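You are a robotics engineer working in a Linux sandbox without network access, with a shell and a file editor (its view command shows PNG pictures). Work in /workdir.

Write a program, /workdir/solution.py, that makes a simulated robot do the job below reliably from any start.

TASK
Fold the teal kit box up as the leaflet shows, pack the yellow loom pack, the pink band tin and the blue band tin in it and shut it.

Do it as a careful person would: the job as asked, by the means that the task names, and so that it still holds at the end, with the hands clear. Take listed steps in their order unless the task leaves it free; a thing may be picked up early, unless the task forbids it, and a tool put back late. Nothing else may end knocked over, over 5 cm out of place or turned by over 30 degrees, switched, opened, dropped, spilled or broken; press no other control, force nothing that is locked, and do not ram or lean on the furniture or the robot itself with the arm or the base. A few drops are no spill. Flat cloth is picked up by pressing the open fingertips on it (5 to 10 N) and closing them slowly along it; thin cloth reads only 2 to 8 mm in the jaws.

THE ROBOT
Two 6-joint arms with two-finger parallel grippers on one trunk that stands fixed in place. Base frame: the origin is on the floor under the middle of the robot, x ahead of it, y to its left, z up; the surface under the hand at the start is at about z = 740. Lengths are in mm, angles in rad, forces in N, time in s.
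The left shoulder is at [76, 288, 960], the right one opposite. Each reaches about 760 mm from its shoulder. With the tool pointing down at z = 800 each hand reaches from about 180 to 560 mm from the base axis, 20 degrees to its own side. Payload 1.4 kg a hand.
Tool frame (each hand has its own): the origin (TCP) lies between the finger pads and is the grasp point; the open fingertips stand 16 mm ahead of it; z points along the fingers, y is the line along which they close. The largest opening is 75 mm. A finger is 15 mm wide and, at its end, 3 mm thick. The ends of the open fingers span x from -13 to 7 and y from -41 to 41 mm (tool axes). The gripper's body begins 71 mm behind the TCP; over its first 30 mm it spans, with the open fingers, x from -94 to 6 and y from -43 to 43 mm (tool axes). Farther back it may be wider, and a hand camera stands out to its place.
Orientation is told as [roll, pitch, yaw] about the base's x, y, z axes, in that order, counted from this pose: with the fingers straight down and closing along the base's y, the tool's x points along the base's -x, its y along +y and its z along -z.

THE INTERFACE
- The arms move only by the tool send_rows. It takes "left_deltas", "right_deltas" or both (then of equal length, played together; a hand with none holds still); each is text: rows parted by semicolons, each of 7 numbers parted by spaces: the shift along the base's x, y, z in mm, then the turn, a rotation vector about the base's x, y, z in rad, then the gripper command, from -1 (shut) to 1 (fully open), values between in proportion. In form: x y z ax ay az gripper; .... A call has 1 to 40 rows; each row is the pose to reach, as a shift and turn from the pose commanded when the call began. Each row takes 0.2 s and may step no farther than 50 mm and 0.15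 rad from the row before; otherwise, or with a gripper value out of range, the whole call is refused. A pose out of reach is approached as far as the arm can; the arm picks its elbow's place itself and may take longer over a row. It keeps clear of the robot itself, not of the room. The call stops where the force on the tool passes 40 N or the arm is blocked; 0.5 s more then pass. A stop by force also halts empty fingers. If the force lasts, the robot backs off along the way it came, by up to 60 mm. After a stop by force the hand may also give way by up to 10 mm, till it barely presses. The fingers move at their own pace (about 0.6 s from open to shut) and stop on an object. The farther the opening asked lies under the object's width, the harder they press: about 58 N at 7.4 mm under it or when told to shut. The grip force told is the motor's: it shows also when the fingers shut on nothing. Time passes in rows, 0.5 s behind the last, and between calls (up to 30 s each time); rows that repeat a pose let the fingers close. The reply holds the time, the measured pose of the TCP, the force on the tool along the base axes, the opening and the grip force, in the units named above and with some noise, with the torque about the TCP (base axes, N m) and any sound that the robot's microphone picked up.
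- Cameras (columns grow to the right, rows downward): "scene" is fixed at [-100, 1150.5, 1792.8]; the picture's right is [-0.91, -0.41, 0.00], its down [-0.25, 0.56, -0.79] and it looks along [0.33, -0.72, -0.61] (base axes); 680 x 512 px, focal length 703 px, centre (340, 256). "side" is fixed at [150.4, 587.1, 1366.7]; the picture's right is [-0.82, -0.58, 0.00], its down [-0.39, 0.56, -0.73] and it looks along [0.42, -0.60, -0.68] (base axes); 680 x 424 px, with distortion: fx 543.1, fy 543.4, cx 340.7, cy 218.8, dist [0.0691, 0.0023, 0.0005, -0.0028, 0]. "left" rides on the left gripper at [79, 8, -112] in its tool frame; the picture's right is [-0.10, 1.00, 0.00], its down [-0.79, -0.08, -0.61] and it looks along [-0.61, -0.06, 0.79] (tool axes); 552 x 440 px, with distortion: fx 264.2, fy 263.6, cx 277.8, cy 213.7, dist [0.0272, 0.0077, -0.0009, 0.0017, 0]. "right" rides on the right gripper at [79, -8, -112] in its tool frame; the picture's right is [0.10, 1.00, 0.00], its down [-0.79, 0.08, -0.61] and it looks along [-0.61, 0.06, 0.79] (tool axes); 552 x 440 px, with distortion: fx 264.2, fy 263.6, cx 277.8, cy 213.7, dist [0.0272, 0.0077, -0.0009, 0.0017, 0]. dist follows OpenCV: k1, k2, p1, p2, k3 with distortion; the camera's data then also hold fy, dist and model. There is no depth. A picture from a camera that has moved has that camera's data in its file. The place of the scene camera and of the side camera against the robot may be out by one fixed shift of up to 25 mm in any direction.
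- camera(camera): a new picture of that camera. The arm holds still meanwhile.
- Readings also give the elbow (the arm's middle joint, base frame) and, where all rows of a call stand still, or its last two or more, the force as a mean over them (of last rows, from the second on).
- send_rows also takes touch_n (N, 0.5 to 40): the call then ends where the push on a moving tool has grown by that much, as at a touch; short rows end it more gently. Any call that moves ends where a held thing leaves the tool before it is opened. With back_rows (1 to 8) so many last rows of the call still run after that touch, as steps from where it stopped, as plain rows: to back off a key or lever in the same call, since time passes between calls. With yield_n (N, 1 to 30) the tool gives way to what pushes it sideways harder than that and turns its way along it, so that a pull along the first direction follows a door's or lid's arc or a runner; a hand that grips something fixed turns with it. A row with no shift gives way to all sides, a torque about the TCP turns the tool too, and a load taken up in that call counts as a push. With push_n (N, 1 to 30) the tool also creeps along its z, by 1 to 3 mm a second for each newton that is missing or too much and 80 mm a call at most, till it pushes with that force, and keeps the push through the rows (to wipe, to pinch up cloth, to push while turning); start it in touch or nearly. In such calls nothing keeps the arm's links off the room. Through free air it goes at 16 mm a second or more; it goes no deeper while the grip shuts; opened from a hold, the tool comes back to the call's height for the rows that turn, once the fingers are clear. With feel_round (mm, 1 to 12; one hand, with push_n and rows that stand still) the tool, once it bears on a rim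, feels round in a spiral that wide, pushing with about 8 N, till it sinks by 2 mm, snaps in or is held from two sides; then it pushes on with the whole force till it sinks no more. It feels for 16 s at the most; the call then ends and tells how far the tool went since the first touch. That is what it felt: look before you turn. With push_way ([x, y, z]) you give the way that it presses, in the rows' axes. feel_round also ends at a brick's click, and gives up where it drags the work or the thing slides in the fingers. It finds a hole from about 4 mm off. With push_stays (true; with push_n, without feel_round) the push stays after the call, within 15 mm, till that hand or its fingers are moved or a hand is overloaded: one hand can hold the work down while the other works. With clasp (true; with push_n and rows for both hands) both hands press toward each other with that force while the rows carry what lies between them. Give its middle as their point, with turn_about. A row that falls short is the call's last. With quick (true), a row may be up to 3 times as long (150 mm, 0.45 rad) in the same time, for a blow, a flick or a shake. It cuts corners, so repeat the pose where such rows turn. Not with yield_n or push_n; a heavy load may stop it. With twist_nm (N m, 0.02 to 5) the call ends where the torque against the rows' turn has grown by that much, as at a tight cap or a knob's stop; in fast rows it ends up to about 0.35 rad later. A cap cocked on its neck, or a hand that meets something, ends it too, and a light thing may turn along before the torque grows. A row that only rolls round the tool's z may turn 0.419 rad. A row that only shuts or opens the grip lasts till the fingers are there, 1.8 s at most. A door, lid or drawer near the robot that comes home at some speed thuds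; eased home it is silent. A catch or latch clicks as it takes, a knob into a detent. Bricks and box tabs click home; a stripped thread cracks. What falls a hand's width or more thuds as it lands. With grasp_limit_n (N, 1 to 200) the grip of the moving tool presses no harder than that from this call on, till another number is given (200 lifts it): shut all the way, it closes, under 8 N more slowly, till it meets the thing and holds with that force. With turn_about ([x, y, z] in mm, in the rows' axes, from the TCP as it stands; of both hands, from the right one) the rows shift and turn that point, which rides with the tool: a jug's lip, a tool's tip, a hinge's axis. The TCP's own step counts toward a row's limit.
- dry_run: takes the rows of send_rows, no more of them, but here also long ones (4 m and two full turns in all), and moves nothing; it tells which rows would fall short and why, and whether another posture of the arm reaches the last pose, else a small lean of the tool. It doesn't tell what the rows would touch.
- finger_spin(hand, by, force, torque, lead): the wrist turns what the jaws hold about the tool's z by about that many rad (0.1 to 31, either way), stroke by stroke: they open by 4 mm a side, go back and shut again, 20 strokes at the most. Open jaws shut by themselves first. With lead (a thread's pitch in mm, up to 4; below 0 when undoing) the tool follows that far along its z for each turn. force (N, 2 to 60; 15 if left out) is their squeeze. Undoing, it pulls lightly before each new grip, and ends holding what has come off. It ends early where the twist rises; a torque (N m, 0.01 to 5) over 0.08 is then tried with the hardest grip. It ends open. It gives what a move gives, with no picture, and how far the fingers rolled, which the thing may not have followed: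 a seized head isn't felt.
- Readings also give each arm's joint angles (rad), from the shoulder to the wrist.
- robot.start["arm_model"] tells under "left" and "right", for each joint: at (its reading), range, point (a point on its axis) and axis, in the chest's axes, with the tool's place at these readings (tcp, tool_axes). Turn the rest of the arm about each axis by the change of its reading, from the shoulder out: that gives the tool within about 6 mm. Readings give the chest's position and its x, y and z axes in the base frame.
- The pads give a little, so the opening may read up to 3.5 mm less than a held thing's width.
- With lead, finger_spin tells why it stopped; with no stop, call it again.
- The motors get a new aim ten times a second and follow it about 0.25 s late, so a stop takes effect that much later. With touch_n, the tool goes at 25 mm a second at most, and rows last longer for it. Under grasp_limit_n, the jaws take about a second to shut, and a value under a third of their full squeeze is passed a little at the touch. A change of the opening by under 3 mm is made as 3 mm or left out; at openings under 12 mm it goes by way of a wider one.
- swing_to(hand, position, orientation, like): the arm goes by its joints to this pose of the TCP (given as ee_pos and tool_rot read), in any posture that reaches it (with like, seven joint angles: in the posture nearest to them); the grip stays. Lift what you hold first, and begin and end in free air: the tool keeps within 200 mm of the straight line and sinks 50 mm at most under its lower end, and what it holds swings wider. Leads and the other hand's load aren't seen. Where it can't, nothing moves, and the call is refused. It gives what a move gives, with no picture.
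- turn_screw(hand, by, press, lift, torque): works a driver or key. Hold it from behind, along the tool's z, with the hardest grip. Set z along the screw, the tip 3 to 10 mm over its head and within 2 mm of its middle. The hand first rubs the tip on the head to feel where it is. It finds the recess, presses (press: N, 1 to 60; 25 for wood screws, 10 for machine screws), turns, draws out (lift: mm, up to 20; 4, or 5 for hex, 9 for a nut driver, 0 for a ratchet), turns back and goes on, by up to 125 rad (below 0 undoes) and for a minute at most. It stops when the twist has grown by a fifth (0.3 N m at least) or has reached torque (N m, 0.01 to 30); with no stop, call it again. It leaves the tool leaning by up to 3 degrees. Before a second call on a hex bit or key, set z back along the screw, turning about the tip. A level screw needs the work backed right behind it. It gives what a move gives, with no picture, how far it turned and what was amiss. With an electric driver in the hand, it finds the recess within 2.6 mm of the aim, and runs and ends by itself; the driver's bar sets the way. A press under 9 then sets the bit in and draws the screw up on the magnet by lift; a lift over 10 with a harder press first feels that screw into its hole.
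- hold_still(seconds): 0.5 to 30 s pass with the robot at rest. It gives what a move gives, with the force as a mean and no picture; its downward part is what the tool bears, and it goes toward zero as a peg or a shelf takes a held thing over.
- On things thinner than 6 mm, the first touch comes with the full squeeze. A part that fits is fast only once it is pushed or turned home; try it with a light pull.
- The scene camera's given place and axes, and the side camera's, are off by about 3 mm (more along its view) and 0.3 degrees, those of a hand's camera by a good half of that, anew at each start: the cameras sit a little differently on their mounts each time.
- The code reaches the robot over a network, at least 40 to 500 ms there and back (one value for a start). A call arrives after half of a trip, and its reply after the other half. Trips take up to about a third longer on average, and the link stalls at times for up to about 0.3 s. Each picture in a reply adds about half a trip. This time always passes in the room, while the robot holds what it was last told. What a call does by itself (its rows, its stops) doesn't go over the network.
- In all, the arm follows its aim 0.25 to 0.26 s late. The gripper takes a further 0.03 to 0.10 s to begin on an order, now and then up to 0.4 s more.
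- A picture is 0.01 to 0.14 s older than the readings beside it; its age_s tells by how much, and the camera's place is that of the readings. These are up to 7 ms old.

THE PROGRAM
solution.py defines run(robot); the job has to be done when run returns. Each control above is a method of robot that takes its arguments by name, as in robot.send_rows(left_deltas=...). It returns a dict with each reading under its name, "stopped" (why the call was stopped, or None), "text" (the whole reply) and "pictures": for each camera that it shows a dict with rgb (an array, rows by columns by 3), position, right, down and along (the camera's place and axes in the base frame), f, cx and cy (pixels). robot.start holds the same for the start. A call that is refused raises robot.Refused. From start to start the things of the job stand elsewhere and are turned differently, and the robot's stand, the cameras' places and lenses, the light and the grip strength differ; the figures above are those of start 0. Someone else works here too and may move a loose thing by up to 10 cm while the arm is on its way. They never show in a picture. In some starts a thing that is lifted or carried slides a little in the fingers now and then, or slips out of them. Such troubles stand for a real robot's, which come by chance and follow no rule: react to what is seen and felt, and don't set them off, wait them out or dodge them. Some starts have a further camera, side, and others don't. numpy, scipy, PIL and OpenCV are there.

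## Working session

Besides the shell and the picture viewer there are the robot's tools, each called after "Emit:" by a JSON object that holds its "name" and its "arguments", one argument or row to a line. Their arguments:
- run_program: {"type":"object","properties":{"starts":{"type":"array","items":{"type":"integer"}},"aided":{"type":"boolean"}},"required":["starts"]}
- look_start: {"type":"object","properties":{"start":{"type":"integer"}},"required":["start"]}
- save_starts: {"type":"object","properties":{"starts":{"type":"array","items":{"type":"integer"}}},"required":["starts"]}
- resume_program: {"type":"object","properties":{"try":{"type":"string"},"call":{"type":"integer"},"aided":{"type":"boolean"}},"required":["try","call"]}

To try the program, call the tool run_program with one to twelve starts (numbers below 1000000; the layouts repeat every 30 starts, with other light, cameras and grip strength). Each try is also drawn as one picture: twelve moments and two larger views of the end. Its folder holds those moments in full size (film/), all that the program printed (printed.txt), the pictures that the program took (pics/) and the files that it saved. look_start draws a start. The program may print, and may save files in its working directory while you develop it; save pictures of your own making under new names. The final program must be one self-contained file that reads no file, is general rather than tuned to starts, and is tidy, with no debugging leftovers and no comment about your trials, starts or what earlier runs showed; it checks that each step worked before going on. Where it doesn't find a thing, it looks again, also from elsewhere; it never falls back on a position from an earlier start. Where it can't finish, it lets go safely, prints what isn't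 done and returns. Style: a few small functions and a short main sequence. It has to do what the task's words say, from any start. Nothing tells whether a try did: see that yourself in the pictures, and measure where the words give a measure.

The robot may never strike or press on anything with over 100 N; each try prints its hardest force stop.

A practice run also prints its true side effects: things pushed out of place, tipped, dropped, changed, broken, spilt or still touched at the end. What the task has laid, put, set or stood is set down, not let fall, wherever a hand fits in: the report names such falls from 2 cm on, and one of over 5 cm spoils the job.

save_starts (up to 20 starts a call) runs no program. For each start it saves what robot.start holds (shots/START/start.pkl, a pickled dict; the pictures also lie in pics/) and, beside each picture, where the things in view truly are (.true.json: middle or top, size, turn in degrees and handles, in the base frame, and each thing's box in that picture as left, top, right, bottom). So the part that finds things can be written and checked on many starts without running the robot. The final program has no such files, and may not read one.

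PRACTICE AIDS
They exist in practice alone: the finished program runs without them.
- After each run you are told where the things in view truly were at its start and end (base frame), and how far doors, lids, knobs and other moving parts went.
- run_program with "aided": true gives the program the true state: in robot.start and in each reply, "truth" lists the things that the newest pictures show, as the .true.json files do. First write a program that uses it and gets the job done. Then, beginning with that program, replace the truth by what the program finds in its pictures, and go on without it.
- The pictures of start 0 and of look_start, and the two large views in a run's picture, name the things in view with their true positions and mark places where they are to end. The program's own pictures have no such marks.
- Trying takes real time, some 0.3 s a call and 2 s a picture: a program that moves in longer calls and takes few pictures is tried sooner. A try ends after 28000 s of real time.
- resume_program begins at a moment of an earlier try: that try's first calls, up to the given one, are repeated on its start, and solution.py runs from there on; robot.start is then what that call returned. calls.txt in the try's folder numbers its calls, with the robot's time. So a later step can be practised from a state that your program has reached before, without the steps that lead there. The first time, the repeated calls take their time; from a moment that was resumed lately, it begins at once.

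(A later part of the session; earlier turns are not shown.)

Emit:
{"name": "run_program", "arguments": {
  "starts": [241,242,243,244,247,248,249,250,252,257,261,264],
  "aided": true
}}

```text
start 241: the program ran to its end; ended at 881 s after 612 calls; force stops 0; side effects: none; picture: runs/141_start241/film.png
truly, at the start (base frame, mm): teal kit box middle [444.0, 160.0, 741.0], turned -109.0 degrees; yellow loom pack middle [568.0, -208.0, 758.0], turned -97.0 degrees; teal kit box inside top [448.0, 158.0, 742.0], turned -109.0 degrees; pink band tin middle [419.0, -190.0, 757.0], turned -97.0 degrees; blue band tin middle [494.0, -199.0, 757.0], turned -97.0 degrees; teal kit box right inner wall middle [392.0, 3.0, 741.0], turned to -0.0 degrees (shut 90.0, open 0.0); teal kit box right front ear middle [340.0, 83.0, 741.0], turned to -0.0 degrees (shut 90.0, open 0.0); teal kit box right wall top middle [400.0, 29.0, 741.0], turned to -0.0 degrees (shut 90.0, open 0.0); party goods board middle [494.0, -199.0, 744.0], turned -97.0 degrees; teal kit box front wall middle [372.0, 184.0, 741.0], turned to 0.0 degrees (shut 90.0, open 0.0); teal kit box right outer wall middle [409.0, 54.0, 741.0], turned to -0.0 degrees (shut 90.0, open 0.0); teal kit box right back ear middle [481.0, 36.0, 741.0], turned to 0.0 degrees (shut 90.0, open 0.0); teal kit box left front ear middle [407.0, 283.0, 741.0], turned to -0.0 degrees (shut 90.0, open 0.0); teal kit box right lid wing middle [558.0, 20.0, 741.0], turned to 0.0 degrees (shut 90.0, open 0.0); teal kit box back wall middle [516.0, 135.0, 741.0], turned to -0.0 degrees (shut 90.0, open 0.0); teal kit box left outer wall middle [479.0, 265.0, 741.0], turned to -0.0 degrees (shut 90.0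, open 0.0)
truly, at the end (base frame, mm): teal kit box middle [395.0, 62.0, 741.0], turned -93.0 degrees; yellow loom pack middle [395.0, 62.0, 752.0], turned 178.0 degrees; teal kit box inside top [399.0, 62.0, 742.0], turned -93.0 degrees; pink band tin middle [395.0, 104.0, 751.0], turned 23.0 degrees; blue band tin middle [395.0, 10.0, 751.0], turned 22.0 degrees; teal kit box right wall top middle [392.0, -22.0, 791.0], turned to 91.1 degrees (shut 90.0, open 0.0); teal kit box left wall top middle [399.0, 146.0, 791.0], turned to 94.2 degrees (shut 90.0, open 0.0); teal kit box right front ear middle [362.0, -20.0, 765.0], turned to 89.4 degrees (shut 90.0, open 0.0); teal kit box right outer wall middle [392.0, -24.0, 766.0], turned to 89.5 degrees (shut 90.0, open 0.0); teal kit box left front ear middle [370.0, 147.0, 765.0], turned to 89.4 degrees (shut 90.0, open 0.0); teal kit box right inner wall middle [392.0, -19.0, 767.0], turned to 88.0 degrees (shut 90.0, open 0.0); party goods board middle [494.0, -199.0, 744.0], turned -97.0 degrees; teal kit box right lid wing middle [391.0, -14.0, 771.0], turned to 94.4 degrees (shut 90.0, open 0.0); teal kit box left outer wall middle [399.0, 148.0, 766.0], turned to 89.5 degrees (shut 90.0, open 0.0); teal kit box left inner wall middle [399.0, 143.0, 766.0], turned to 84.9 degrees (shut 90.0, open 0.0); teal kit box left lid wing middle [398.0, 138.0, 771.0], turned to 95.2 degrees (shut 90.0, open 0.0)
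truly, parts that move: teal kit box right inner wall turns from 90 (shut) to 0 (open) degrees: -0 at the start, -0 to 103.8 on the way, 88 at the end; teal kit box right front ear turns from 90 (shut) to 0 (open) degrees: -0 at the start, -0 to 172 on the way, 89.4 at the end; teal kit box right wall top turns from 90 (shut) to 0 (open) degrees: -0 at the start, -0.4 to 100.3 on the way, 91.1 at the end; teal kit box front wall turns from 90 (shut) to 0 (open) degrees: 0 at the start, 0 to 92.9 on the way, 89.4 at the end; teal kit box right outer wall turns from 90 (shut) to 0 (open) degrees: -0 at the start, -0 to 90.5 on the way, 89.5 at the end; teal kit box right back ear turns from 90 (shut) to 0 (open) degrees: 0 at the start, -44.5 to 172 on the way, 89.4 at the end; teal kit box left front ear turns from 90 (shut) to 0 (open) degrees: -0 at the start, -0 to 172 on the way, 89.4 at the end; teal kit box right lid wing turns from 90 (shut) to 0 (open) degrees: 0 at the start, -0.1 to 172 on the way, 94.4 at the end
finished

start 242: the program ran to its end; ended at 837 s after 586 calls; force stops 0; side effects: none; picture: runs/141_start242/film.png
truly, at the start (base frame, mm): teal kit box middle [277.0, 108.0, 741.0], turned -106.0 degrees; yellow loom pack middle [504.0, -254.0, 758.0], turned -99.0 degrees; teal kit box inside top [281.0, 107.0, 742.0], turned -106.0 degrees; pink band tin middle [356.0, -231.0, 757.0], turned -99.0 degrees; blue band tin middle [430.0, -243.0, 757.0], turned -99.0 degrees; party goods board middle [430.0, -243.0, 744.0], turned -99.0 degrees; teal kit box right outer wall middle [246.0, 2.0, 741.0], turned to -0.0 degrees (shut 90.0, open 0.0); teal kit box right wall top middle [239.0, -24.0, 741.0],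 turned to -0.0 degrees (shut 90.0, open 0.0); teal kit box right back ear middle [319.0, -13.0, 741.0], turned to 0.0 degrees (shut 90.0, open 0.0); teal kit box back wall middle [350.0, 87.0, 741.0], turned to -0.0 degrees (shut 90.0, open 0.0); teal kit box right front ear middle [176.0, 28.0, 741.0], turned to -0.0 degrees (shut 90.0, open 0.0); teal kit box right inner wall middle [231.0, -50.0, 741.0], turned to -0.0 degrees (shut 90.0, open 0.0); teal kit box front wall middle [204.0, 130.0, 741.0], turned to 0.0 degrees (shut 90.0, open 0.0); teal kit box right lid wing middle [397.0, -26.0, 741.0], turned to 0.0 degrees (shut 90.0, open 0.0); teal kit box lid middle [422.0, 66.0, 741.0], turned to -0.0 degrees (shut 90.0, open 0.0); teal kit box left outer wall middle [308.0, 215.0, 741.0], turned to -0.0 degrees (shut 90.0, open 0.0)
truly, at the end (base frame, mm): teal kit box middle [398.0, 60.0, 741.0], turned -93.0 degrees; yellow loom pack middle [396.0, 60.0, 752.0], turned -2.0 degrees; teal kit box inside top [402.0, 60.0, 742.0], turned -93.0 degrees; pink band tin middle [401.0, 99.0, 751.0], turned 19.0 degrees; blue band tin middle [397.0, 9.0, 751.0], turned 19.0 degrees; party goods board middle [430.0, -243.0, 744.0], turned -99.0 degrees; teal kit box right wall top middle [395.0, -24.0, 791.0], turned to 92.6 degrees (shut 90.0, open 0.0); teal kit box right front ear middle [365.0, -22.0, 765.0], turned to 89.4 degrees (shut 90.0, open 0.0); teal kit box left wall top middle [402.0, 143.0, 791.0], turned to 93.0 degrees (shut 90.0, open 0.0); teal kit box right outer wall middle [395.0, -26.0, 766.0], turned to 89.5 degrees (shut 90.0, open 0.0); teal kit box left front ear middle [373.0, 145.0, 765.0], turned to 89.4 degrees (shut 90.0, open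 0.0); teal kit box right inner wall middle [395.0, -21.0, 766.0], turned to 86.6 degrees (shut 90.0, open 0.0); teal kit box right lid wing middle [394.0, -17.0, 771.0], turned to 92.7 degrees (shut 90.0, open 0.0); teal kit box left outer wall middle [402.0, 146.0, 766.0], turned to 89.5 degrees (shut 90.0, open 0.0); teal kit box left lid wing middle [401.0, 137.0, 771.0], turned to 91.7 degrees (shut 90.0, open 0.0); teal kit box left inner wall middle [402.0, 141.0, 766.0], turned to 86.2 degrees (shut 90.0, open 0.0)
truly, parts that move: teal kit box right outer wall turns from 90 (shut) to 0 (open) degrees: -0 at the start, -0 to 90.5 on the way, 89.5 at the end; teal kit box right wall top turns from 90 (shut) to 0 (open) degrees: -0 at the start, -0.3 to 95.2 on the way, 92.6 at the end; teal kit box right back ear turns from 90 (shut) to 0 (open) degrees: 0 at the start, -41.4 to 172 on the way, 89.5 at the end; teal kit box back wall turns from 90 (shut) to 0 (open) degrees: -0 at the start, -0 to 156.9 on the way, 91.2 at the end; teal kit box right front ear turns from 90 (shut) to 0 (open) degrees: -0 at the start, -0 to 172 on the way, 89.4 at the end; teal kit box right inner wall turns from 90 (shut) to 0 (open) degrees: -0 at the start, -0 to 102.5 on the way, 86.6 at the end; teal kit box front wall turns from 90 (shut) to 0 (open) degrees: 0 at the start, 0 to 92.9 on the way, 89.3 at the end; teal kit box right lid wing turns from 90 (shut) to 0 (open) degrees: 0 at the start, -0.6 to 172 on the way, 92.7 at the end
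finished

start 243: the program ran to its end; ended at 789 s after 592 calls; force stops 0; side effects: none; picture: runs/141_start243/film.png
truly, at the start (base frame, mm): teal kit box middle [405.0, -4.0, 741.0], turned -71.0 degrees; yellow loom pack middle [502.0, -392.0, 758.0], turned -152.0 degrees; teal kit box inside top [409.0, -3.0, 742.0], turned -71.0 degrees; pink band tin middle [431.0, -260.0, 757.0], turned -152.0 degrees; blue band tin middle [466.0, -326.0, 757.0], turned -152.0 degrees; teal kit box left front ear middle [300.0, 72.0, 741.0], turned to -0.0 degrees (shut 90.0, open 0.0); teal kit box front wall middle [333.0, -28.0, 741.0], turned to 0.0 degrees (shut 90.0, open 0.0); teal kit box left outer wall middle [369.0, 101.0, 741.0], turned to -0.0 degrees (shut 90.0, open 0.0); teal kit box left wall top middle [360.0, 127.0, 741.0], turned to -0.0 degrees (shut 90.0, open 0.0); teal kit box left inner wall middle [352.0, 152.0, 741.0], turned to -0.0 degrees (shut 90.0, open 0.0); teal kit box right front ear middle [368.0, -127.0, 741.0], turned to -0.0 degrees (shut 90.0, open 0.0); teal kit box left back ear middle [441.0, 120.0, 741.0], turned to 0.0 degrees (shut 90.0, open 0.0); teal kit box back wall middle [477.0, 21.0, 741.0], turned to -0.0 degrees (shut 90.0, open 0.0); teal kit box right outer wall middle [440.0, -109.0, 741.0], turned to -0.0 degrees (shut 90.0, open 0.0); teal kit box right wall top middle [449.0, -135.0, 741.0], turned to -0.0 degrees (shut 90.0, open 0.0); teal kit box right back ear middle [509.0, -80.0, 741.0], turned to 0.0 degrees (shut 90.0, open 0.0)
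truly, at the end (base frame, mm): teal kit box middle [400.0, 52.0, 741.0], turned -94.0 degrees; yellow loom pack middle [397.0, 53.0, 752.0], turned 178.0 degrees; teal kit box inside top [404.0, 51.0, 742.0], turned -94.0 degrees; pink band tin middle [402.0, 97.0, 751.0], turned -33.0 degrees; blue band tin middle [400.0, 4.0, 751.0], turned -19.0 degrees; teal kit box right wall top middle [395.0, -32.0, 791.0], turned to 89.5 degrees (shut 90.0, open 0.0); teal kit box left wall top middle [405.0, 135.0, 791.0], turned to 91.4 degrees (shut 90.0, open 0.0); teal kit box left front ear middle [376.0, 137.0, 765.0], turned to 89.4 degrees (shut 90.0, open 0.0); teal kit box right front ear middle [365.0, -30.0, 765.0], turned to 89.4 degrees (shut 90.0, open 0.0); teal kit box right outer wall middle [394.0, -34.0, 766.0], turned to 89.5 degrees (shut 90.0, open 0.0); teal kit box right inner wall middle [395.0, -29.0, 767.0], turned to 89.7 degrees (shut 90.0, open 0.0); teal kit box left outer wall middle [405.0, 137.0, 766.0], turned to 89.5 degrees (shut 90.0, open 0.0); teal kit box right lid wing middle [394.0, -24.0, 771.0], turned to 94.4 degrees (shut 90.0, open 0.0); teal kit box left lid wing middle [404.0, 128.0, 771.0], turned to 91.6 degrees (shut 90.0, open 0.0); teal kit box left inner wall middle [405.0, 132.0, 767.0], turned to 87.8 degrees (shut 90.0, open 0.0); teal kit box right back ear middle [423.0, -34.0, 764.0], turned to 89.4 degrees (shut 90.0, open 0.0)
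truly, parts that move: teal kit box left front ear turns from 90 (shut) to 0 (open) degrees: -0 at the start, -0 to 172 on the way, 89.4 at the end; teal kit box front wall turns from 90 (shut) to 0 (open) degrees: 0 at the start, 0 to 92.3 on the way, 89.3 at the end; teal kit box left outer wall turns from 90 (shut) to 0 (open) degrees: -0 at the start, -0 to 90.5 on the way, 89.5 at the end; teal kit box left wall top turns from 90 (shut) to 0 (open) degrees: -0 at the start, -0.3 to 100.2 on the way, 91.4 at the end; teal kit box left inner wall turns from 90 (shut) to 0 (open) degrees: -0 at the start, -0 to 106.3 on the way, 87.8 at the end; teal kit box right front ear turns from 90 (shut) to 0 (open) degrees: -0 at the start, -0 to 172 on the way, 89.4 at the end; teal kit box left back ear turns from 90 (shut) to 0 (open) degrees: 0 at the start, -39.6 to 170.5 on the way, 89.4 at the end; teal kit box back wall turns from 90 (shut) to 0 (open) degrees: -0 at the start, -0 to 156.6 on the way, 91.2 at the end
finished

start 244: the program ran to its end; ended at 731 s after 594 calls; force stops 0; side effects: none; picture: runs/141_start244/film.png
truly, at the start (base frame, mm): teal kit box middle [405.0, 92.0, 741.0], turned -60.0 degrees; yellow loom pack middle [477.0, -282.0, 759.0], turned 165.0 degrees; teal kit box inside top [409.0, 94.0, 742.0], turned -60.0 degrees; pink band tin middle [515.0, -137.0, 759.0], turned 165.0 degrees; blue band tin middle [496.0, -210.0, 758.0], turned 165.0 degrees; teal kit box left front ear middle [288.0, 147.0, 741.0], turned to 0.0 degrees (shut 90.0, open 0.0); teal kit box front wall middle [340.0, 55.0, 741.0], turned to 0.0 degrees (shut 90.0, open 0.0); teal kit box left outer wall middle [350.0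, 188.0, 741.0], turned to -0.0 degrees (shut 90.0, open 0.0); teal kit box left wall top middle [336.0, 212.0, 741.0], turned to -0.0 degrees (shut 90.0, open 0.0); party goods board middle [496.0, -210.0, 745.0], turned 165.0 degrees; teal kit box left inner wall middle [323.0, 235.0, 741.0], turned to -0.0 degrees (shut 90.0, open 0.0); teal kit box right front ear middle [394.0, -36.0, 741.0], turned to 0.0 degrees (shut 90.0, open 0.0); teal kit box left back ear middle [417.0, 221.0, 741.0], turned to -0.0 degrees (shut 90.0, open 0.0); teal kit box back wall middle [471.0, 130.0, 741.0], turned to -0.1 degrees (shut 90.0, open 0.0); teal kit box right outer wall middle [461.0, -4.0, 741.0], turned to 0.0 degrees (shut 90.0, open 0.0); teal kit box right inner wall middle [488.0, -51.0, 741.0], turned to -0.1 degrees (shut 90.0, open 0.0)
truly, at the end (base frame, mm): teal kit box middle [402.0, 56.0, 741.0], turned -94.0 degrees; yellow loom pack middle [394.0, 58.0, 752.0], turned 177.0 degrees; teal kit box inside top [406.0, 56.0, 742.0], turned -94.0 degrees; pink band tin middle [398.0, 104.0, 751.0], turned -91.0 degrees; blue band tin middle [396.0, 9.0, 751.0], turned -78.0 degrees; teal kit box right wall top middle [396.0, -27.0, 791.0], turned to 90.6 degrees (shut 90.0, open 0.0); teal kit box left wall top middle [407.0, 140.0, 791.0], turned to 95.3 degrees (shut 90.0, open 0.0); teal kit box left front ear middle [378.0, 142.0, 765.0], turned to 89.4 degrees (shut 90.0, open 0.0); teal kit box right front ear middle [367.0, -25.0, 765.0], turned to 89.4 degrees (shut 90.0, open 0.0); teal kit box right outer wall middle [396.0, -29.0, 766.0], turned to 89.5 degrees (shut 90.0, open 0.0); teal kit box left outer wall middle [408.0, 142.0, 766.0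], turned to 89.5 degrees (shut 90.0, open 0.0); teal kit box right inner wall middle [396.0, -24.0, 767.0], turned to 88.6 degrees (shut 90.0, open 0.0); teal kit box right lid wing middle [396.0, -20.0, 771.0], turned to 92.8 degrees (shut 90.0, open 0.0); teal kit box left lid wing middle [406.0, 133.0, 771.0], turned to 92.7 degrees (shut 90.0, open 0.0); teal kit box left inner wall middle [407.0, 137.0, 766.0], turned to 83.8 degrees (shut 90.0, open 0.0); party goods board middle [496.0, -210.0, 744.0], turned 165.0 degrees
truly, parts that move: teal kit box left front ear turns from 90 (shut) to 0 (open) degrees: 0 at the start, 0 to 172 on the way, 89.4 at the end; teal kit box front wall turns from 90 (shut) to 0 (open) degrees: 0 at the start, 0 to 91.5 on the way, 89.3 at the end; teal kit box left outer wall turns from 90 (shut) to 0 (open) degrees: -0 at the start, -0 to 90.5 on the way, 89.5 at the end; teal kit box left wall top turns from 90 (shut) to 0 (open) degrees: -0 at the start, -0.4 to 100.5 on the way, 95.3 at the end; teal kit box left inner wall turns from 90 (shut) to 0 (open) degrees: -0 at the start, -0 to 102.6 on the way, 83.8 at the end; teal kit box right front ear turns from 90 (shut) to 0 (open) degrees: 0 at the start, -1.9 to 172 on the way, 89.4 at the end; teal kit box left back ear turns from 90 (shut) to 0 (open) degrees: -0 at the start, -44.5 to 169.2 on the way, 89.4 at the end; teal kit box back wall turns from 90 (shut) to 0 (open) degrees: -0.1 at the start, -0.1 to 157.9 on the way, 91.2 at the end
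finished

start 247: the program ran to its end; ended at 756 s after 579 calls; force stops 0; side effects: none; picture: runs/141_start247/film.png
truly, at the start (base frame, mm): teal kit box middle [293.0, 234.0, 741.0], turned -97.0 degrees; yellow loom pack middle [476.0, -275.0, 758.0], turned -136.0 degrees; teal kit box inside top [297.0, 234.0, 742.0], turned -97.0 degrees; pink band tin middle [373.0, -166.0, 757.0], turned -136.0 degrees; blue band tin middle [424.0, -221.0, 757.0], turned -136.0 degrees; teal kit box right outer wall middle [280.0, 124.0, 741.0], turned to -0.0 degrees (shut 90.0, open 0.0); teal kit box right wall top middle [276.0, 97.0, 741.0], turned to -0.0 degrees (shut 90.0, open 0.0); teal kit box right back ear middle [354.0, 121.0, 741.0], turned to 0.0 degrees (shut 90.0, open 0.0); teal kit box right inner wall middle [273.0, 71.0, 741.0], turned to -0.0 degrees (shut 90.0, open 0.0); teal kit box right front ear middle [207.0, 139.0, 741.0], turned to -0.0 degrees (shut 90.0, open 0.0); teal kit box back wall middle [369.0, 225.0, 741.0], turned to -0.0 degrees (shut 90.0, open 0.0); teal kit box right lid wing middle [433.0, 120.0, 741.0], turned to 0.0 degrees (shut 90.0, open 0.0); teal kit box front wall middle [218.0, 244.0, 741.0], turned to 0.0 degrees (shut 90.0, open 0.0); teal kit box lid middle [443.0, 216.0, 741.0], turned to -0.0 degrees (shut 90.0, open 0.0); teal kit box left back ear middle [380.0, 330.0, 741.0], turned to 0.0 degrees (shut 90.0, open 0.0); teal kit box left outer wall middle [307.0, 345.0, 741.0], turned to -0.0 degrees (shut 90.0, open 0.0)
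truly, at the end (base frame, mm): teal kit box middle [403.0, 60.0, 741.0], turned -93.0 degrees; yellow loom pack middle [395.0, 59.0, 752.0], turned 178.0 degrees; teal kit box inside top [407.0, 60.0, 742.0], turned -93.0 degrees; pink band tin middle [397.0, 107.0, 751.0], turned -32.0 degrees; blue band tin middle [397.0, 10.0, 751.0], turned -19.0 degrees; party goods board middle [424.0, -221.0, 744.0], turned -136.0 degrees; teal kit box right wall top middle [398.0, -24.0, 791.0], turned to 92.7 degrees (shut 90.0, open 0.0); teal kit box left wall top middle [407.0, 144.0, 791.0], turned to 94.1 degrees (shut 90.0, open 0.0); teal kit box left front ear middle [378.0, 145.0, 765.0], turned to 89.4 degrees (shut 90.0, open 0.0); teal kit box right front ear middle [369.0, -22.0, 765.0], turned to 89.4 degrees (shut 90.0, open 0.0); teal kit box right outer wall middle [398.0, -26.0, 766.0], turned to 89.5 degrees (shut 90.0, open 0.0); teal kit box left outer wall middle [407.0, 146.0, 766.0], turned to 89.5 degrees (shut 90.0, open 0.0); teal kit box right inner wall middle [398.0, -21.0, 766.0], turned to 86.5 degrees (shut 90.0, open 0.0); teal kit box right lid wing middle [398.0, -16.0, 771.0], turned to 93.0 degrees (shut 90.0, open 0.0); teal kit box left inner wall middle [407.0, 141.0, 766.0], turned to 85.1 degrees (shut 90.0, open 0.0); teal kit box left lid wing middle [406.0, 136.0, 771.0], turned to 93.7 degrees (shut 90.0, open 0.0)
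truly, parts that move: teal kit box right outer wall turns from 90 (shut) to 0 (open) degrees: -0 at the start, -0 to 90.5 on the way, 89.5 at the end; teal kit box right wall top turns from 90 (shut) to 0 (open) degrees: -0 at the start, -0.4 to 100.3 on the way, 92.7 at the end; teal kit box right back ear turns from 90 (shut) to 0 (open) degrees: 0 at the start, -46.6 to 168.6 on the way, 89.5 at the end; teal kit box right inner wall turns from 90 (shut) to 0 (open) degrees: -0 at the start, -0 to 103.1 on the way, 86.5 at the end; teal kit box right front ear turns from 90 (shut) to 0 (open) degrees: -0 at the start, -0 to 172 on the way, 89.4 at the end; teal kit box back wall turns from 90 (shut) to 0 (open) degrees: -0 at the start, -0 to 158.2 on the way, 91.3 at the end; teal kit box right lid wing turns from 90 (shut) to 0 (open) degrees: 0 at the start, -0.4 to 172 on the way, 93 at the end; teal kit box front wall turns from 90 (shut) to 0 (open) degrees: 0 at the start, 0 to 90.5 on the way, 89.2 at the end
finished

start 248: the program ran to its end; ended at 704 s after 581 calls; force stops 0; side effects: none; picture: runs/141_start248/film.png
truly, at the start (base frame, mm): teal kit box middle [395.0, 168.0, 741.0], turned -71.0 degrees; yellow loom pack middle [550.0, -297.0, 758.0], turned -121.0 degrees; teal kit box inside top [399.0, 169.0, 742.0], turned -71.0 degrees; pink band tin middle [421.0, -220.0, 757.0], turned -121.0 degrees; blue band tin middle [486.0, -259.0, 757.0], turned -121.0 degrees; party goods board middle [486.0, -259.0, 744.0], turned -121.0 degrees; teal kit box front wall middle [323.0, 144.0, 741.0], turned to 0.0 degrees (shut 90.0, open 0.0); teal kit box right front ear middle [358.0, 44.0, 741.0], turned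 to -0.0 degrees (shut 90.0, open 0.0); teal kit box right inner wall middle [447.0, 11.0, 741.0], turned to -0.0 degrees (shut 90.0, open 0.0); teal kit box right outer wall middle [430.0, 63.0, 741.0], turned to -0.0 degrees (shut 90.0, open 0.0); teal kit box left front ear middle [291.0, 244.0, 741.0], turned to -0.0 degrees (shut 90.0, open 0.0); teal kit box right wall top middle [439.0, 37.0, 741.0], turned to -0.0 degrees (shut 90.0, open 0.0); teal kit box left outer wall middle [359.0, 273.0, 741.0], turned to -0.0 degrees (shut 90.0, open 0.0); teal kit box right back ear middle [499.0, 91.0, 741.0], turned to 0.0 degrees (shut 90.0, open 0.0); teal kit box back wall middle [467.0, 192.0, 741.0], turned to -0.0 degrees (shut 90.0, open 0.0); teal kit box left wall top middle [351.0, 299.0, 741.0], turned to -0.0 degrees (shut 90.0, open 0.0)
truly, at the end (base frame, mm): teal kit box middle [394.0, 62.0, 741.0], turned -94.0 degrees; yellow loom pack middle [388.0, 64.0, 752.0], turned 177.0 degrees; teal kit box inside top [398.0, 62.0, 742.0], turned -94.0 degrees; pink band tin middle [396.0, 108.0, 751.0], turned -4.0 degrees; blue band tin middle [393.0, 15.0, 751.0], turned -6.0 degrees; teal kit box right wall top middle [388.0, -21.0, 791.0], turned to 92.1 degrees (shut 90.0, open 0.0); teal kit box left wall top middle [399.0, 146.0, 791.0], turned to 94.9 degrees (shut 90.0, open 0.0); teal kit box right front ear middle [359.0, -19.0, 765.0], turned to 89.4 degrees (shut 90.0, open 0.0); teal kit box left front ear middle [370.0, 148.0, 765.0], turned to 89.4 degrees (shut 90.0, open 0.0); teal kit box right outer wall middle [388.0, -24.0, 766.0], turned to 89.5 degrees (shut 90.0, open 0.0); teal kit box right lid wing middle [387.0, -15.0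, 771.0], turned to 90.6 degrees (shut 90.0, open 0.0); teal kit box right inner wall middle [388.0, -19.0, 767.0], turned to 87.1 degrees (shut 90.0, open 0.0); teal kit box left outer wall middle [400.0, 148.0, 766.0], turned to 89.5 degrees (shut 90.0, open 0.0); teal kit box left lid wing middle [398.0, 139.0, 771.0], turned to 91.7 degrees (shut 90.0, open 0.0); teal kit box left inner wall middle [399.0, 143.0, 766.0], turned to 84.3 degrees (shut 90.0, open 0.0); party goods board middle [486.0, -259.0, 744.0], turned -121.0 degrees
truly, parts that move: teal kit box front wall turns from 90 (shut) to 0 (open) degrees: 0 at the start, 0 to 91.5 on the way, 89.3 at the end; teal kit box right front ear turns from 90 (shut) to 0 (open) degrees: -0 at the start, -0 to 172 on the way, 89.4 at the end; teal kit box right inner wall turns from 90 (shut) to 0 (open) degrees: -0 at the start, -0 to 105.1 on the way, 87.1 at the end; teal kit box right outer wall turns from 90 (shut) to 0 (open) degrees: -0 at the start, -0 to 90.5 on the way, 89.5 at the end; teal kit box left front ear turns from 90 (shut) to 0 (open) degrees: -0 at the start, -0 to 172 on the way, 89.4 at the end; teal kit box right wall top turns from 90 (shut) to 0 (open) degrees: -0 at the start, -0.3 to 102.5 on the way, 92.1 at the end; teal kit box left outer wall turns from 90 (shut) to 0 (open) degrees: -0 at the start, -0 to 90.5 on the way, 89.5 at the end; teal kit box right back ear turns from 90 (shut) to 0 (open) degrees: 0 at the start, -51.6 to 172 on the way, 89.5 at the end
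finished

start 249: the program ran to its end; ended at 913 s after 642 calls; force stops 0; side effects: none; picture: runs/141_start249/film.png
truly, at the start (base frame, mm): teal kit box middle [286.0, 107.0, 741.0], turned -75.0 degrees; yellow loom pack middle [292.0, -330.0, 758.0], turned 171.0 degrees; teal kit box inside top [290.0, 108.0, 742.0], turned -75.0 degrees; pink band tin middle [316.0, -181.0, 757.0], turned 171.0 degrees; blue band tin middle [304.0, -256.0, 757.0], turned 171.0 degrees; teal kit box back wall middle [360.0, 127.0, 741.0], turned to -0.0 degrees (shut 90.0, open 0.0); party goods board middle [304.0, -256.0, 744.0], turned 171.0 degrees; teal kit box right back ear middle [386.0, 25.0, 741.0], turned to 0.0 degrees (shut 90.0, open 0.0); teal kit box right outer wall middle [315.0, 0.0, 741.0], turned to -0.0 degrees (shut 90.0, open 0.0); teal kit box right wall top middle [322.0, -26.0, 741.0], turned to -0.0 degrees (shut 90.0, open 0.0); teal kit box front wall middle [213.0, 88.0, 741.0], turned to 0.0 degrees (shut 90.0, open 0.0); teal kit box lid middle [432.0, 147.0, 741.0], turned to -0.0 degrees (shut 90.0, open 0.0); teal kit box right front ear middle [242.0, -14.0, 741.0], turned to -0.0 degrees (shut 90.0, open 0.0); teal kit box right inner wall middle [329.0, -52.0, 741.0], turned to -0.0 degrees (shut 90.0, open 0.0); teal kit box right lid wing middle [459.0, 55.0, 741.0], turned to 0.0 degrees (shut 90.0, open 0.0); teal kit box left back ear middle [331.0, 228.0, 741.0], turned to 0.0 degrees (shut 90.0, open 0.0)
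truly, at the end (base frame, mm): teal kit box middle [391.0, 61.0, 741.0], turned -94.0 degrees; yellow loom pack middle [386.0, 61.0, 752.0], turned 178.0 degrees; teal kit box inside top [395.0, 60.0, 742.0], turned -94.0 degrees; pink band tin middle [390.0, 101.0, 751.0], turned -56.0 degrees; blue band tin middle [387.0, 10.0, 751.0], turned -72.0 degrees; party goods board middle [304.0, -256.0, 744.0], turned 171.0 degrees; teal kit box right wall top middle [386.0, -23.0, 791.0], turned to 91.1 degrees (shut 90.0, open 0.0); teal kit box left wall top middle [397.0, 144.0, 791.0], turned to 95.2 degrees (shut 90.0, open 0.0); teal kit box left front ear middle [368.0, 146.0, 765.0], turned to 89.4 degrees (shut 90.0, open 0.0); teal kit box right front ear middle [356.0, -21.0, 765.0], turned to 89.4 degrees (shut 90.0, open 0.0); teal kit box right outer wall middle [386.0, -25.0, 766.0], turned to 89.5 degrees (shut 90.0, open 0.0); teal kit box right inner wall middle [386.0, -20.0, 767.0], turned to 88.0 degrees (shut 90.0, open 0.0); teal kit box left outer wall middle [397.0, 146.0, 766.0], turned to 89.5 degrees (shut 90.0, open 0.0); teal kit box right lid wing middle [385.0, -16.0, 771.0], turned to 92.4 degrees (shut 90.0, open 0.0); teal kit box left inner wall middle [397.0, 141.0, 766.0], turned to 83.9 degrees (shut 90.0, open 0.0); teal kit box left lid wing middle [395.0, 137.0, 771.0], turned to 92.9 degrees (shut 90.0, open 0.0)
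truly, parts that move: teal kit box back wall turns from 90 (shut) to 0 (open) degrees: -0 at the start, -0 to 156.9 on the way, 91.2 at the end; teal kit box right back ear turns from 90 (shut) to 0 (open) degrees: 0 at the start, -41.6 to 172 on the way, 89.4 at the end; teal kit box right outer wall turns from 90 (shut) to 0 (open) degrees: -0 at the start, -0 to 90.5 on the way, 89.5 at the end; teal kit box right wall top turns from 90 (shut) to 0 (open) degrees: -0 at the start, -0.4 to 98.1 on the way, 91.1 at the end; teal kit box front wall turns from 90 (shut) to 0 (open) degrees: 0 at the start, 0 to 92.5 on the way, 89.3 at the end; teal kit box lid turns from 90 (shut) to 0 (open) degrees: -0 at the start, -83.6 to 91.2 on the way, 91.2 at the end; teal kit box right front ear turns from 90 (shut) to 0 (open) degrees: -0 at the start, -0 to 172 on the way, 89.4 at the end; teal kit box right inner wall turns from 90 (shut) to 0 (open) degrees: -0 at the start, -0 to 104 on the way, 88 at the end
finished
Trying to fold the lid's left wing: the fold stands at 5 degrees
at fold_wing:76 check:10

start 250: the program ran to its end; ended at 814 s after 601 calls; force stops 0; side effects: none; picture: runs/141_start250/film.png
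truly, at the start (base frame, mm): teal kit box middle [277.0, 181.0, 741.0], turned -93.0 degrees; yellow loom pack middle [457.0, -241.0, 758.0], turned -119.0 degrees; teal kit box inside top [281.0, 181.0, 742.0], turned -93.0 degrees; pink band tin middle [325.0, -169.0, 757.0], turned -119.0 degrees; blue band tin middle [391.0, -205.0, 757.0], turned -119.0 degrees; teal kit box back wall middle [353.0, 178.0, 741.0], turned to -0.0 degrees (shut 90.0, open 0.0); party goods board middle [391.0, -205.0, 744.0], turned -119.0 degrees; teal kit box lid middle [428.0, 174.0, 741.0], turned to -0.0 degrees (shut 90.0, open 0.0); teal kit box right back ear middle [346.0, 72.0, 741.0], turned to 0.0 degrees (shut 90.0, open 0.0); teal kit box right lid wing middle [425.0, 78.0, 741.0], turned to 0.0 degrees (shut 90.0, open 0.0); teal kit box left back ear middle [356.0, 283.0, 741.0], turned to 0.0 degrees (shut 90.0, open 0.0); teal kit box right outer wall middle [271.0, 70.0, 741.0], turned to -0.0 degrees (shut 90.0, open 0.0); teal kit box left lid wing middle [434.0, 269.0, 741.0], turned to 0.0 degrees (shut 90.0, open 0.0); teal kit box tuck flap middle [499.0, 170.0, 741.0], turned to -0.0 degrees (shut 90.0, open 0.0); teal kit box right wall top middle [270.0, 43.0, 741.0], turned to -0.0 degrees (shut 90.0, open 0.0); teal kit box left outer wall middle [282.0, 292.0, 741.0], turned to -0.0 degrees (shut 90.0, open 0.0)
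truly, at the end (base frame, mm): teal kit box middle [404.0, 57.0, 741.0], turned -94.0 degrees; yellow loom pack middle [399.0, 56.0, 752.0], turned 178.0 degrees; teal kit box inside top [408.0, 57.0, 742.0], turned -94.0 degrees; pink band tin middle [404.0, 97.0, 751.0], turned 13.0 degrees; blue band tin middle [400.0, 6.0, 751.0], turned -3.0 degrees; party goods board middle [391.0, -205.0, 744.0], turned -119.0 degrees; teal kit box right wall top middle [399.0, -27.0, 791.0], turned to 92.9 degrees (shut 90.0, open 0.0); teal kit box left wall top middle [409.0, 141.0, 791.0], turned to 95.2 degrees (shut 90.0, open 0.0); teal kit box right front ear middle [370.0, -25.0, 765.0], turned to 89.4 degrees (shut 90.0, open 0.0); teal kit box left front ear middle [380.0, 142.0, 765.0], turned to 89.4 degrees (shut 90.0, open 0.0); teal kit box right outer wall middle [399.0, -29.0, 766.0], turned to 89.5 degrees (shut 90.0, open 0.0); teal kit box right inner wall middle [399.0, -24.0, 766.0], turned to 86.3 degrees (shut 90.0, open 0.0); teal kit box right lid wing middle [399.0, -19.0, 771.0], turned to 94.6 degrees (shut 90.0, open 0.0); teal kit box left outer wall middle [410.0, 143.0, 766.0], turned to 89.5 degrees (shut 90.0, open 0.0); teal kit box left lid wing middle [408.0, 134.0, 771.0], turned to 90.8 degrees (shut 90.0, open 0.0); teal kit box left inner wall middle [409.0, 138.0, 766.0], turned to 83.9 degrees (shut 90.0, open 0.0)
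truly, parts that move: teal kit box back wall turns from 90 (shut) to 0 (open) degrees: -0 at the start, -0 to 161.6 on the way, 91.2 at the end; teal kit box lid turns from 90 (shut) to 0 (open) degrees: -0 at the start, -82.6 to 91.1 on the way, 91.1 at the end; teal kit box right back ear turns from 90 (shut) to 0 (open) degrees: 0 at the start, -58.7 to 170.7 on the way, 89.4 at the end; teal kit box right lid wing turns from 90 (shut) to 0 (open) degrees: 0 at the start, -1.4 to 172 on the way, 94.6 at the end; teal kit box left back ear turns from 90 (shut) to 0 (open) degrees: 0 at the start, -58.7 to 172 on the way, 89.4 at the end; teal kit box right outer wall turns from 90 (shut) to 0 (open) degrees: -0 at the start, -0.3 to 90.5 on the way, 89.5 at the end; teal kit box left lid wing turns from 90 (shut) to 0 (open) degrees: 0 at the start, 0 to 172 on the way, 90.8 at the end; teal kit box tuck flap turns from 90 (shut) to 0 (open) degrees: -0 at the start, -1.5 to 137 on the way, 88.4 at the end
finished

start 252: the program ran to its end; ended at 842 s after 681 calls; force stops 0; side effects: none; picture: runs/141_start252/film.png
truly, at the start (base frame, mm): teal kit box middle [381.0, 54.0, 741.0], turned -86.0 degrees; yellow loom pack middle [412.0, -181.0, 760.0], turned -15.0 degrees; teal kit box inside top [385.0, 54.0, 742.0], turned -86.0 degrees; pink band tin middle [373.0, -325.0, 758.0], turned -15.0 degrees; blue band tin middle [393.0, -253.0, 759.0], turned -15.0 degrees; party goods board middle [393.0, -253.0, 745.0], turned -15.0 degrees; teal kit box front wall middle [305.0, 48.0, 741.0], turned to 0.0 degrees (shut 90.0, open 0.0); teal kit box left front ear middle [300.0, 154.0, 741.0], turned to -0.0 degrees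 (shut 90.0, open 0.0); teal kit box right inner wall middle [392.0, -111.0, 741.0], turned to -0.1 degrees (shut 90.0, open 0.0); teal kit box right front ear middle [314.0, -57.0, 741.0], turned to 0.0 degrees (shut 90.0, open 0.0); teal kit box left outer wall middle [373.0, 164.0, 741.0], turned to -0.0 degrees (shut 90.0, open 0.0); teal kit box right wall top middle [390.0, -84.0, 741.0], turned to -0.1 degrees (shut 90.0, open 0.0); teal kit box right outer wall middle [388.0, -57.0, 741.0], turned to 0.0 degrees (shut 90.0, open 0.0); teal kit box left wall top middle [372.0, 192.0, 741.0], turned to 0.0 degrees (shut 90.0, open 0.0); teal kit box back wall middle [457.0, 59.0, 741.0], turned to -0.0 degrees (shut 90.0, open 0.0); teal kit box left inner wall middle [370.0, 218.0, 741.0], turned to 0.0 degrees (shut 90.0, open 0.0)
truly, at the end (base frame, mm): teal kit box middle [403.0, 59.0, 741.0], turned -93.0 degrees; yellow loom pack middle [397.0, 60.0, 752.0], turned -2.0 degrees; teal kit box inside top [407.0, 59.0, 742.0], turned -93.0 degrees; pink band tin middle [402.0, 103.0, 751.0], turned 134.0 degrees; blue band tin middle [403.0, 12.0, 751.0], turned 102.0 degrees; party goods board middle [394.0, -252.0, 744.0], turned -16.0 degrees; teal kit box right wall top middle [399.0, -24.0, 791.0], turned to 91.4 degrees (shut 90.0, open 0.0); teal kit box left wall top middle [407.0, 143.0, 791.0], turned to 95.2 degrees (shut 90.0, open 0.0); teal kit box left front ear middle [378.0, 144.0, 765.0], turned to 89.4 degrees (shut 90.0, open 0.0); teal kit box right front ear middle [370.0, -23.0, 765.0], turned to 89.4 degrees (shut 90.0, open 0.0); teal kit box right outer wall middle [399.0, -27.0, 766.0], turned to 89.5 degrees (shut 90.0, open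 0.0); teal kit box left outer wall middle [407.0, 145.0, 766.0], turned to 89.5 degrees (shut 90.0, open 0.0); teal kit box right inner wall middle [399.0, -21.0, 767.0], turned to 87.7 degrees (shut 90.0, open 0.0); teal kit box right lid wing middle [398.0, -18.0, 771.0], turned to 91.3 degrees (shut 90.0, open 0.0); teal kit box left lid wing middle [406.0, 136.0, 771.0], turned to 92.9 degrees (shut 90.0, open 0.0); teal kit box left inner wall middle [407.0, 140.0, 766.0], turned to 83.9 degrees (shut 90.0, open 0.0)
truly, parts that move: teal kit box front wall turns from 90 (shut) to 0 (open) degrees: 0 at the start, 0 to 92 on the way, 89.2 at the end; teal kit box left front ear turns from 90 (shut) to 0 (open) degrees: -0 at the start, -0.1 to 172 on the way, 89.4 at the end; teal kit box right inner wall turns from 90 (shut) to 0 (open) degrees: -0.1 at the start, -0.1 to 105.7 on the way, 87.7 at the end; teal kit box right front ear turns from 90 (shut) to 0 (open) degrees: 0 at the start, 0 to 172 on the way, 89.4 at the end; teal kit box left outer wall turns from 90 (shut) to 0 (open) degrees: -0 at the start, -0.4 to 90.5 on the way, 89.5 at the end; teal kit box right wall top turns from 90 (shut) to 0 (open) degrees: -0.1 at the start, -0.4 to 100.3 on the way, 91.4 at the end; teal kit box right outer wall turns from 90 (shut) to 0 (open) degrees: 0 at the start, 0 to 90.5 on the way, 89.5 at the end; teal kit box left wall top turns from 90 (shut) to 0 (open) degrees: 0 at the start, -0.5 to 100.4 on the way, 95.2 at the end
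finished
Trying to bend the back wall: the fold stands at 11 degrees
at bend_back_wall:26 check:10

start 257: the program ran to its end; ended at 767 s after 619 calls; force stops 0; side effects: none; picture: runs/141_start257/film.png
truly, at the start (base frame, mm): teal kit box middle [348.0, 111.0, 741.0], turned -73.0 degrees; yellow loom pack middle [376.0, -240.0, 758.0], turned 85.0 degrees; teal kit box inside top [352.0, 112.0, 742.0], turned -73.0 degrees; pink band tin middle [526.0, -254.0, 757.0], turned 85.0 degrees; blue band tin middle [451.0, -247.0, 757.0], turned 85.0 degrees; teal kit box front wall middle [275.0, 89.0, 741.0], turned to 0.0 degrees (shut 90.0, open 0.0); teal kit box right front ear middle [308.0, -11.0, 741.0], turned to -0.0 degrees (shut 90.0, open 0.0); teal kit box right outer wall middle [380.0, 5.0, 741.0], turned to -0.0 degrees (shut 90.0, open 0.0); teal kit box right wall top middle [388.0, -21.0, 741.0], turned to -0.0 degrees (shut 90.0, open 0.0); teal kit box left front ear middle [246.0, 190.0, 741.0], turned to -0.0 degrees (shut 90.0, open 0.0); teal kit box right inner wall middle [396.0, -46.0, 741.0], turned to -0.0 degrees (shut 90.0, open 0.0); teal kit box back wall middle [421.0, 134.0, 741.0], turned to -0.0 degrees (shut 90.0, open 0.0); teal kit box left outer wall middle [315.0, 217.0, 741.0], turned to -0.0 degrees (shut 90.0, open 0.0); teal kit box right back ear middle [450.0, 32.0, 741.0], turned to 0.0 degrees (shut 90.0, open 0.0); teal kit box left wall top middle [307.0, 244.0, 741.0], turned to -0.0 degrees (shut 90.0, open 0.0); teal kit box left back ear middle [388.0, 234.0, 741.0], turned to 0.0 degrees (shut 90.0, open 0.0)
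truly, at the end (base frame, mm): teal kit box middle [401.0, 65.0, 741.0], turned -93.0 degrees; yellow loom pack middle [397.0, 63.0, 752.0], turned -1.0 degrees; teal kit box inside top [405.0, 65.0, 742.0], turned -93.0 degrees; pink band tin middle [399.0, 105.0, 751.0], turned -156.0 degrees; blue band tin middle [398.0, 13.0, 751.0], turned -157.0 degrees; party goods board middle [451.0, -247.0, 744.0], turned 85.0 degrees; teal kit box right wall top middle [397.0, -19.0, 791.0], turned to 93.9 degrees (shut 90.0, open 0.0); teal kit box left wall top middle [404.0, 149.0, 791.0], turned to 94.3 degrees (shut 90.0, open 0.0); teal kit box right front ear middle [368.0, -17.0, 765.0], turned to 89.4 degrees (shut 90.0, open 0.0); teal kit box left front ear middle [375.0, 150.0, 765.0], turned to 89.4 degrees (shut 90.0, open 0.0); teal kit box right outer wall middle [397.0, -21.0, 766.0], turned to 89.5 degrees (shut 90.0, open 0.0); teal kit box left outer wall middle [404.0, 151.0, 766.0], turned to 89.5 degrees (shut 90.0, open 0.0); teal kit box right inner wall middle [397.0, -16.0, 766.0], turned to 85.2 degrees (shut 90.0, open 0.0); teal kit box right lid wing middle [396.0, -12.0, 771.0], turned to 91.6 degrees (shut 90.0, open 0.0); teal kit box left lid wing middle [403.0, 142.0, 771.0], turned to 91.3 degrees (shut 90.0, open 0.0); teal kit box left inner wall middle [404.0, 146.0, 766.0], turned to 84.9 degrees (shut 90.0, open 0.0)
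truly, parts that move: teal kit box front wall turns from 90 (shut) to 0 (open) degrees: 0 at the start, 0 to 93.6 on the way, 89.2 at the end; teal kit box right front ear turns from 90 (shut) to 0 (open) degrees: -0 at the start, -0 to 172 on the way, 89.4 at the end; teal kit box right outer wall turns from 90 (shut) to 0 (open) degrees: -0 at the start, -0 to 90.5 on the way, 89.5 at the end; teal kit box right wall top turns from 90 (shut) to 0 (open) degrees: -0 at the start, -0.3 to 100.4 on the way, 93.9 at the end; teal kit box left front ear turns from 90 (shut) to 0 (open) degrees: -0 at the start, -0 to 172 on the way, 89.4 at the end; teal kit box right inner wall turns from 90 (shut) to 0 (open) degrees: -0 at the start, -0 to 103.6 on the way, 85.2 at the end; teal kit box back wall turns from 90 (shut) to 0 (open) degrees: -0 at the start, -0 to 159.4 on the way, 91.2 at the end; teal kit box left outer wall turns from 90 (shut) to 0 (open) degrees: -0 at the start, -0 to 90.5 on the way, 89.5 at the end
finished
at pack:92 take:117

start 261: the program ran to its end; ended at 919 s after 693 calls; force stops 0; side effects: none; picture: runs/141_start261/film.png
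truly, at the start (base frame, mm): teal kit box middle [343.0, 282.0, 741.0], turned -101.0 degrees; yellow loom pack middle [436.0, -39.0, 758.0], turned -41.0 degrees; teal kit box inside top [347.0, 281.0, 742.0], turned -101.0 degrees; pink band tin middle [338.0, -153.0, 757.0], turned -41.0 degrees; blue band tin middle [387.0, -96.0, 757.0], turned -41.0 degrees; teal kit box back wall middle [418.0, 267.0, 741.0], turned to -0.0 degrees (shut 90.0, open 0.0); teal kit box right back ear middle [396.0, 164.0, 741.0], turned to 0.0 degrees (shut 90.0, open 0.0); teal kit box right outer wall middle [322.0, 173.0, 741.0], turned to -0.0 degrees (shut 90.0, open 0.0); teal kit box front wall middle [269.0, 296.0, 741.0], turned to 0.0 degrees (shut 90.0, open 0.0); teal kit box lid middle [491.0, 252.0, 741.0], turned to -0.0 degrees (shut 90.0, open 0.0); teal kit box right wall top middle [316.0, 146.0, 741.0], turned to -0.0 degrees (shut 90.0, open 0.0); teal kit box left back ear middle [437.0, 370.0, 741.0], turned to 0.0 degrees (shut 90.0, open 0.0); teal kit box left outer wall middle [365.0, 390.0, 741.0], turned to -0.0 degrees (shut 90.0, open 0.0); teal kit box right lid wing middle [474.0, 158.0, 741.0], turned to 0.0 degrees (shut 90.0, open 0.0); teal kit box right front ear middle [250.0, 193.0, 741.0], turned to -0.0 degrees (shut 90.0, open 0.0); teal kit box right inner wall middle [311.0, 120.0, 741.0], turned to -0.0 degrees (shut 90.0, open 0.0)
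truly, at the end (base frame, mm): teal kit box middle [392.0, 123.0, 741.0], turned -93.0 degrees; yellow loom pack middle [384.0, 122.0, 752.0], turned -1.0 degrees; teal kit box inside top [396.0, 122.0, 742.0], turned -93.0 degrees; pink band tin middle [387.0, 168.0, 751.0], turned 78.0 degrees; blue band tin middle [390.0, 76.0, 751.0], turned 61.0 degrees; party goods board middle [387.0, -101.0, 744.0], turned -41.0 degrees; teal kit box left wall top middle [396.0, 206.0, 791.0], turned to 92.9 degrees (shut 90.0, open 0.0); teal kit box right wall top middle [388.0, 39.0, 791.0], turned to 87.6 degrees (shut 90.0, open 0.0); teal kit box left front ear middle [367.0, 207.0, 765.0], turned to 89.4 degrees (shut 90.0, open 0.0); teal kit box right front ear middle [359.0, 40.0, 765.0], turned to 89.4 degrees (shut 90.0, open 0.0); teal kit box left outer wall middle [396.0, 208.0, 766.0], turned to 89.5 degrees (shut 90.0, open 0.0); teal kit box right outer wall middle [388.0, 37.0, 766.0], turned to 89.5 degrees (shut 90.0, open 0.0); teal kit box left inner wall middle [396.0, 203.0, 766.0], turned to 86.3 degrees (shut 90.0, open 0.0); teal kit box right inner wall middle [388.0, 42.0, 767.0], turned to 91.5 degrees (shut 90.0, open 0.0); teal kit box left lid wing middle [395.0, 199.0, 771.0], turned to 94.4 degrees (shut 90.0, open 0.0); teal kit box right lid wing middle [388.0, 46.0, 771.0], turned to 94.1 degrees (shut 90.0, open 0.0)
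truly, parts that move: teal kit box back wall turns from 90 (shut) to 0 (open) degrees: -0 at the start, -0 to 158.1 on the way, 91.2 at the end; teal kit box right back ear turns from 90 (shut) to 0 (open) degrees: 0 at the start, -46.7 to 168.3 on the way, 89.4 at the end; teal kit box right outer wall turns from 90 (shut) to 0 (open) degrees: -0 at the start, -0 to 90.6 on the way, 89.5 at the end; teal kit box front wall turns from 90 (shut) to 0 (open) degrees: 0 at the start, 0 to 91.9 on the way, 89.3 at the end; teal kit box lid turns from 90 (shut) to 0 (open) degrees: -0 at the start, -83.9 to 91.2 on the way, 91.2 at the end; teal kit box right wall top turns from 90 (shut) to 0 (open) degrees: -0 at the start, -0.3 to 100 on the way, 87.6 at the end; teal kit box left back ear turns from 90 (shut) to 0 (open) degrees: 0 at the start, -46.7 to 171 on the way, 89.4 at the end; teal kit box left outer wall turns from 90 (shut) to 0 (open) degrees: -0 at the start, -0 to 90.5 on the way, 89.5 at the end
finished
Trying to bend the back wall: a flap did not come off the table
at bend_back_wall:25 start_back_wall:59 flip:43

start 264: the program ran to its end; ended at 751 s after 579 calls; force stops 0; side effects: none; picture: runs/141_start264/film.png
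truly, at the start (base frame, mm): teal kit box middle [396.0, 155.0, 741.0], turned -73.0 degrees; yellow loom pack middle [390.0, -260.0, 758.0], turned -168.0 degrees; teal kit box inside top [400.0, 157.0, 742.0], turned -73.0 degrees; pink band tin middle [358.0, -114.0, 757.0], turned -168.0 degrees; blue band tin middle [374.0, -187.0, 757.0], turned -168.0 degrees; teal kit box front wall middle [323.0, 134.0, 741.0], turned to 0.0 degrees (shut 90.0, open 0.0); teal kit box left front ear middle [294.0, 235.0, 741.0], turned to -0.0 degrees (shut 90.0, open 0.0); teal kit box left outer wall middle [364.0, 262.0, 741.0], turned to -0.0 degrees (shut 90.0, open 0.0); teal kit box back wall middle [469.0, 177.0, 741.0], turned to -0.0 degrees (shut 90.0, open 0.0); teal kit box left wall top middle [356.0, 288.0, 741.0], turned to -0.0 degrees (shut 90.0, open 0.0); teal kit box right front ear middle [355.0, 33.0, 741.0], turned to -0.0 degrees (shut 90.0, open 0.0); teal kit box right outer wall middle [428.0, 49.0, 741.0], turned to -0.0 degrees (shut 90.0, open 0.0); teal kit box left back ear middle [437.0, 278.0, 741.0], turned to 0.0 degrees (shut 90.0, open 0.0); teal kit box left inner wall middle [348.0, 313.0, 741.0], turned to -0.0 degrees (shut 90.0, open 0.0); party goods board middle [374.0, -187.0, 744.0], turned -168.0 degrees; teal kit box right wall top middle [436.0, 23.0, 741.0], turned to -0.0 degrees (shut 90.0, open 0.0)
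truly, at the end (base frame, mm): teal kit box middle [391.0, 65.0, 741.0], turned -92.0 degrees; yellow loom pack middle [383.0, 63.0, 752.0], turned 180.0 degrees; teal kit box inside top [395.0, 65.0, 742.0], turned -92.0 degrees; pink band tin middle [386.0, 112.0, 751.0], turned -62.0 degrees; blue band tin middle [390.0, 15.0, 751.0], turned -49.0 degrees; party goods board middle [375.0, -187.0, 744.0], turned -168.0 degrees; teal kit box right wall top middle [388.0, -19.0, 791.0], turned to 92.3 degrees (shut 90.0, open 0.0); teal kit box left wall top middle [394.0, 149.0, 791.0], turned to 92.7 degrees (shut 90.0, open 0.0); teal kit box right front ear middle [359.0, -18.0, 765.0], turned to 89.4 degrees (shut 90.0, open 0.0); teal kit box left front ear middle [364.0, 149.0, 765.0], turned to 89.4 degrees (shut 90.0, open 0.0); teal kit box right outer wall middle [388.0, -21.0, 766.0], turned to 89.5 degrees (shut 90.0, open 0.0); teal kit box left outer wall middle [394.0, 151.0, 766.0], turned to 89.5 degrees (shut 90.0, open 0.0); teal kit box right inner wall middle [388.0, -16.0, 767.0], turned to 86.9 degrees (shut 90.0, open 0.0); teal kit box right lid wing middle [388.0, -11.0, 771.0], turned to 94.7 degrees (shut 90.0, open 0.0); teal kit box left inner wall middle [394.0, 146.0, 766.0], turned to 86.5 degrees (shut 90.0, open 0.0); teal kit box left lid wing middle [393.0, 141.0, 771.0], turned to 93.5 degrees (shut 90.0, open 0.0)
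truly, parts that move: teal kit box front wall turns from 90 (shut) to 0 (open) degrees: 0 at the start, 0 to 93.4 on the way, 89.2 at the end; teal kit box left front ear turns from 90 (shut) to 0 (open) degrees: -0 at the start, -0 to 172 on the way, 89.4 at the end; teal kit box left outer wall turns from 90 (shut) to 0 (open) degrees: -0 at the start, -0 to 90.5 on the way, 89.5 at the end; teal kit box back wall turns from 90 (shut) to 0 (open) degrees: -0 at the start, -0 to 158.8 on the way, 91.3 at the end; teal kit box left wall top turns from 90 (shut) to 0 (open) degrees: -0 at the start, -0 to 100.4 on the way, 92.7 at the end; teal kit box right front ear turns from 90 (shut) to 0 (open) degrees: -0 at the start, -0.5 to 172 on the way, 89.4 at the end; teal kit box right outer wall turns from 90 (shut) to 0 (open) degrees: -0 at the start, -0.2 to 90.6 on the way, 89.5 at the end; teal kit box left back ear turns from 90 (shut) to 0 (open) degrees: 0 at the start, -48.2 to 170.7 on the way, 89.4 at the end
finished
```

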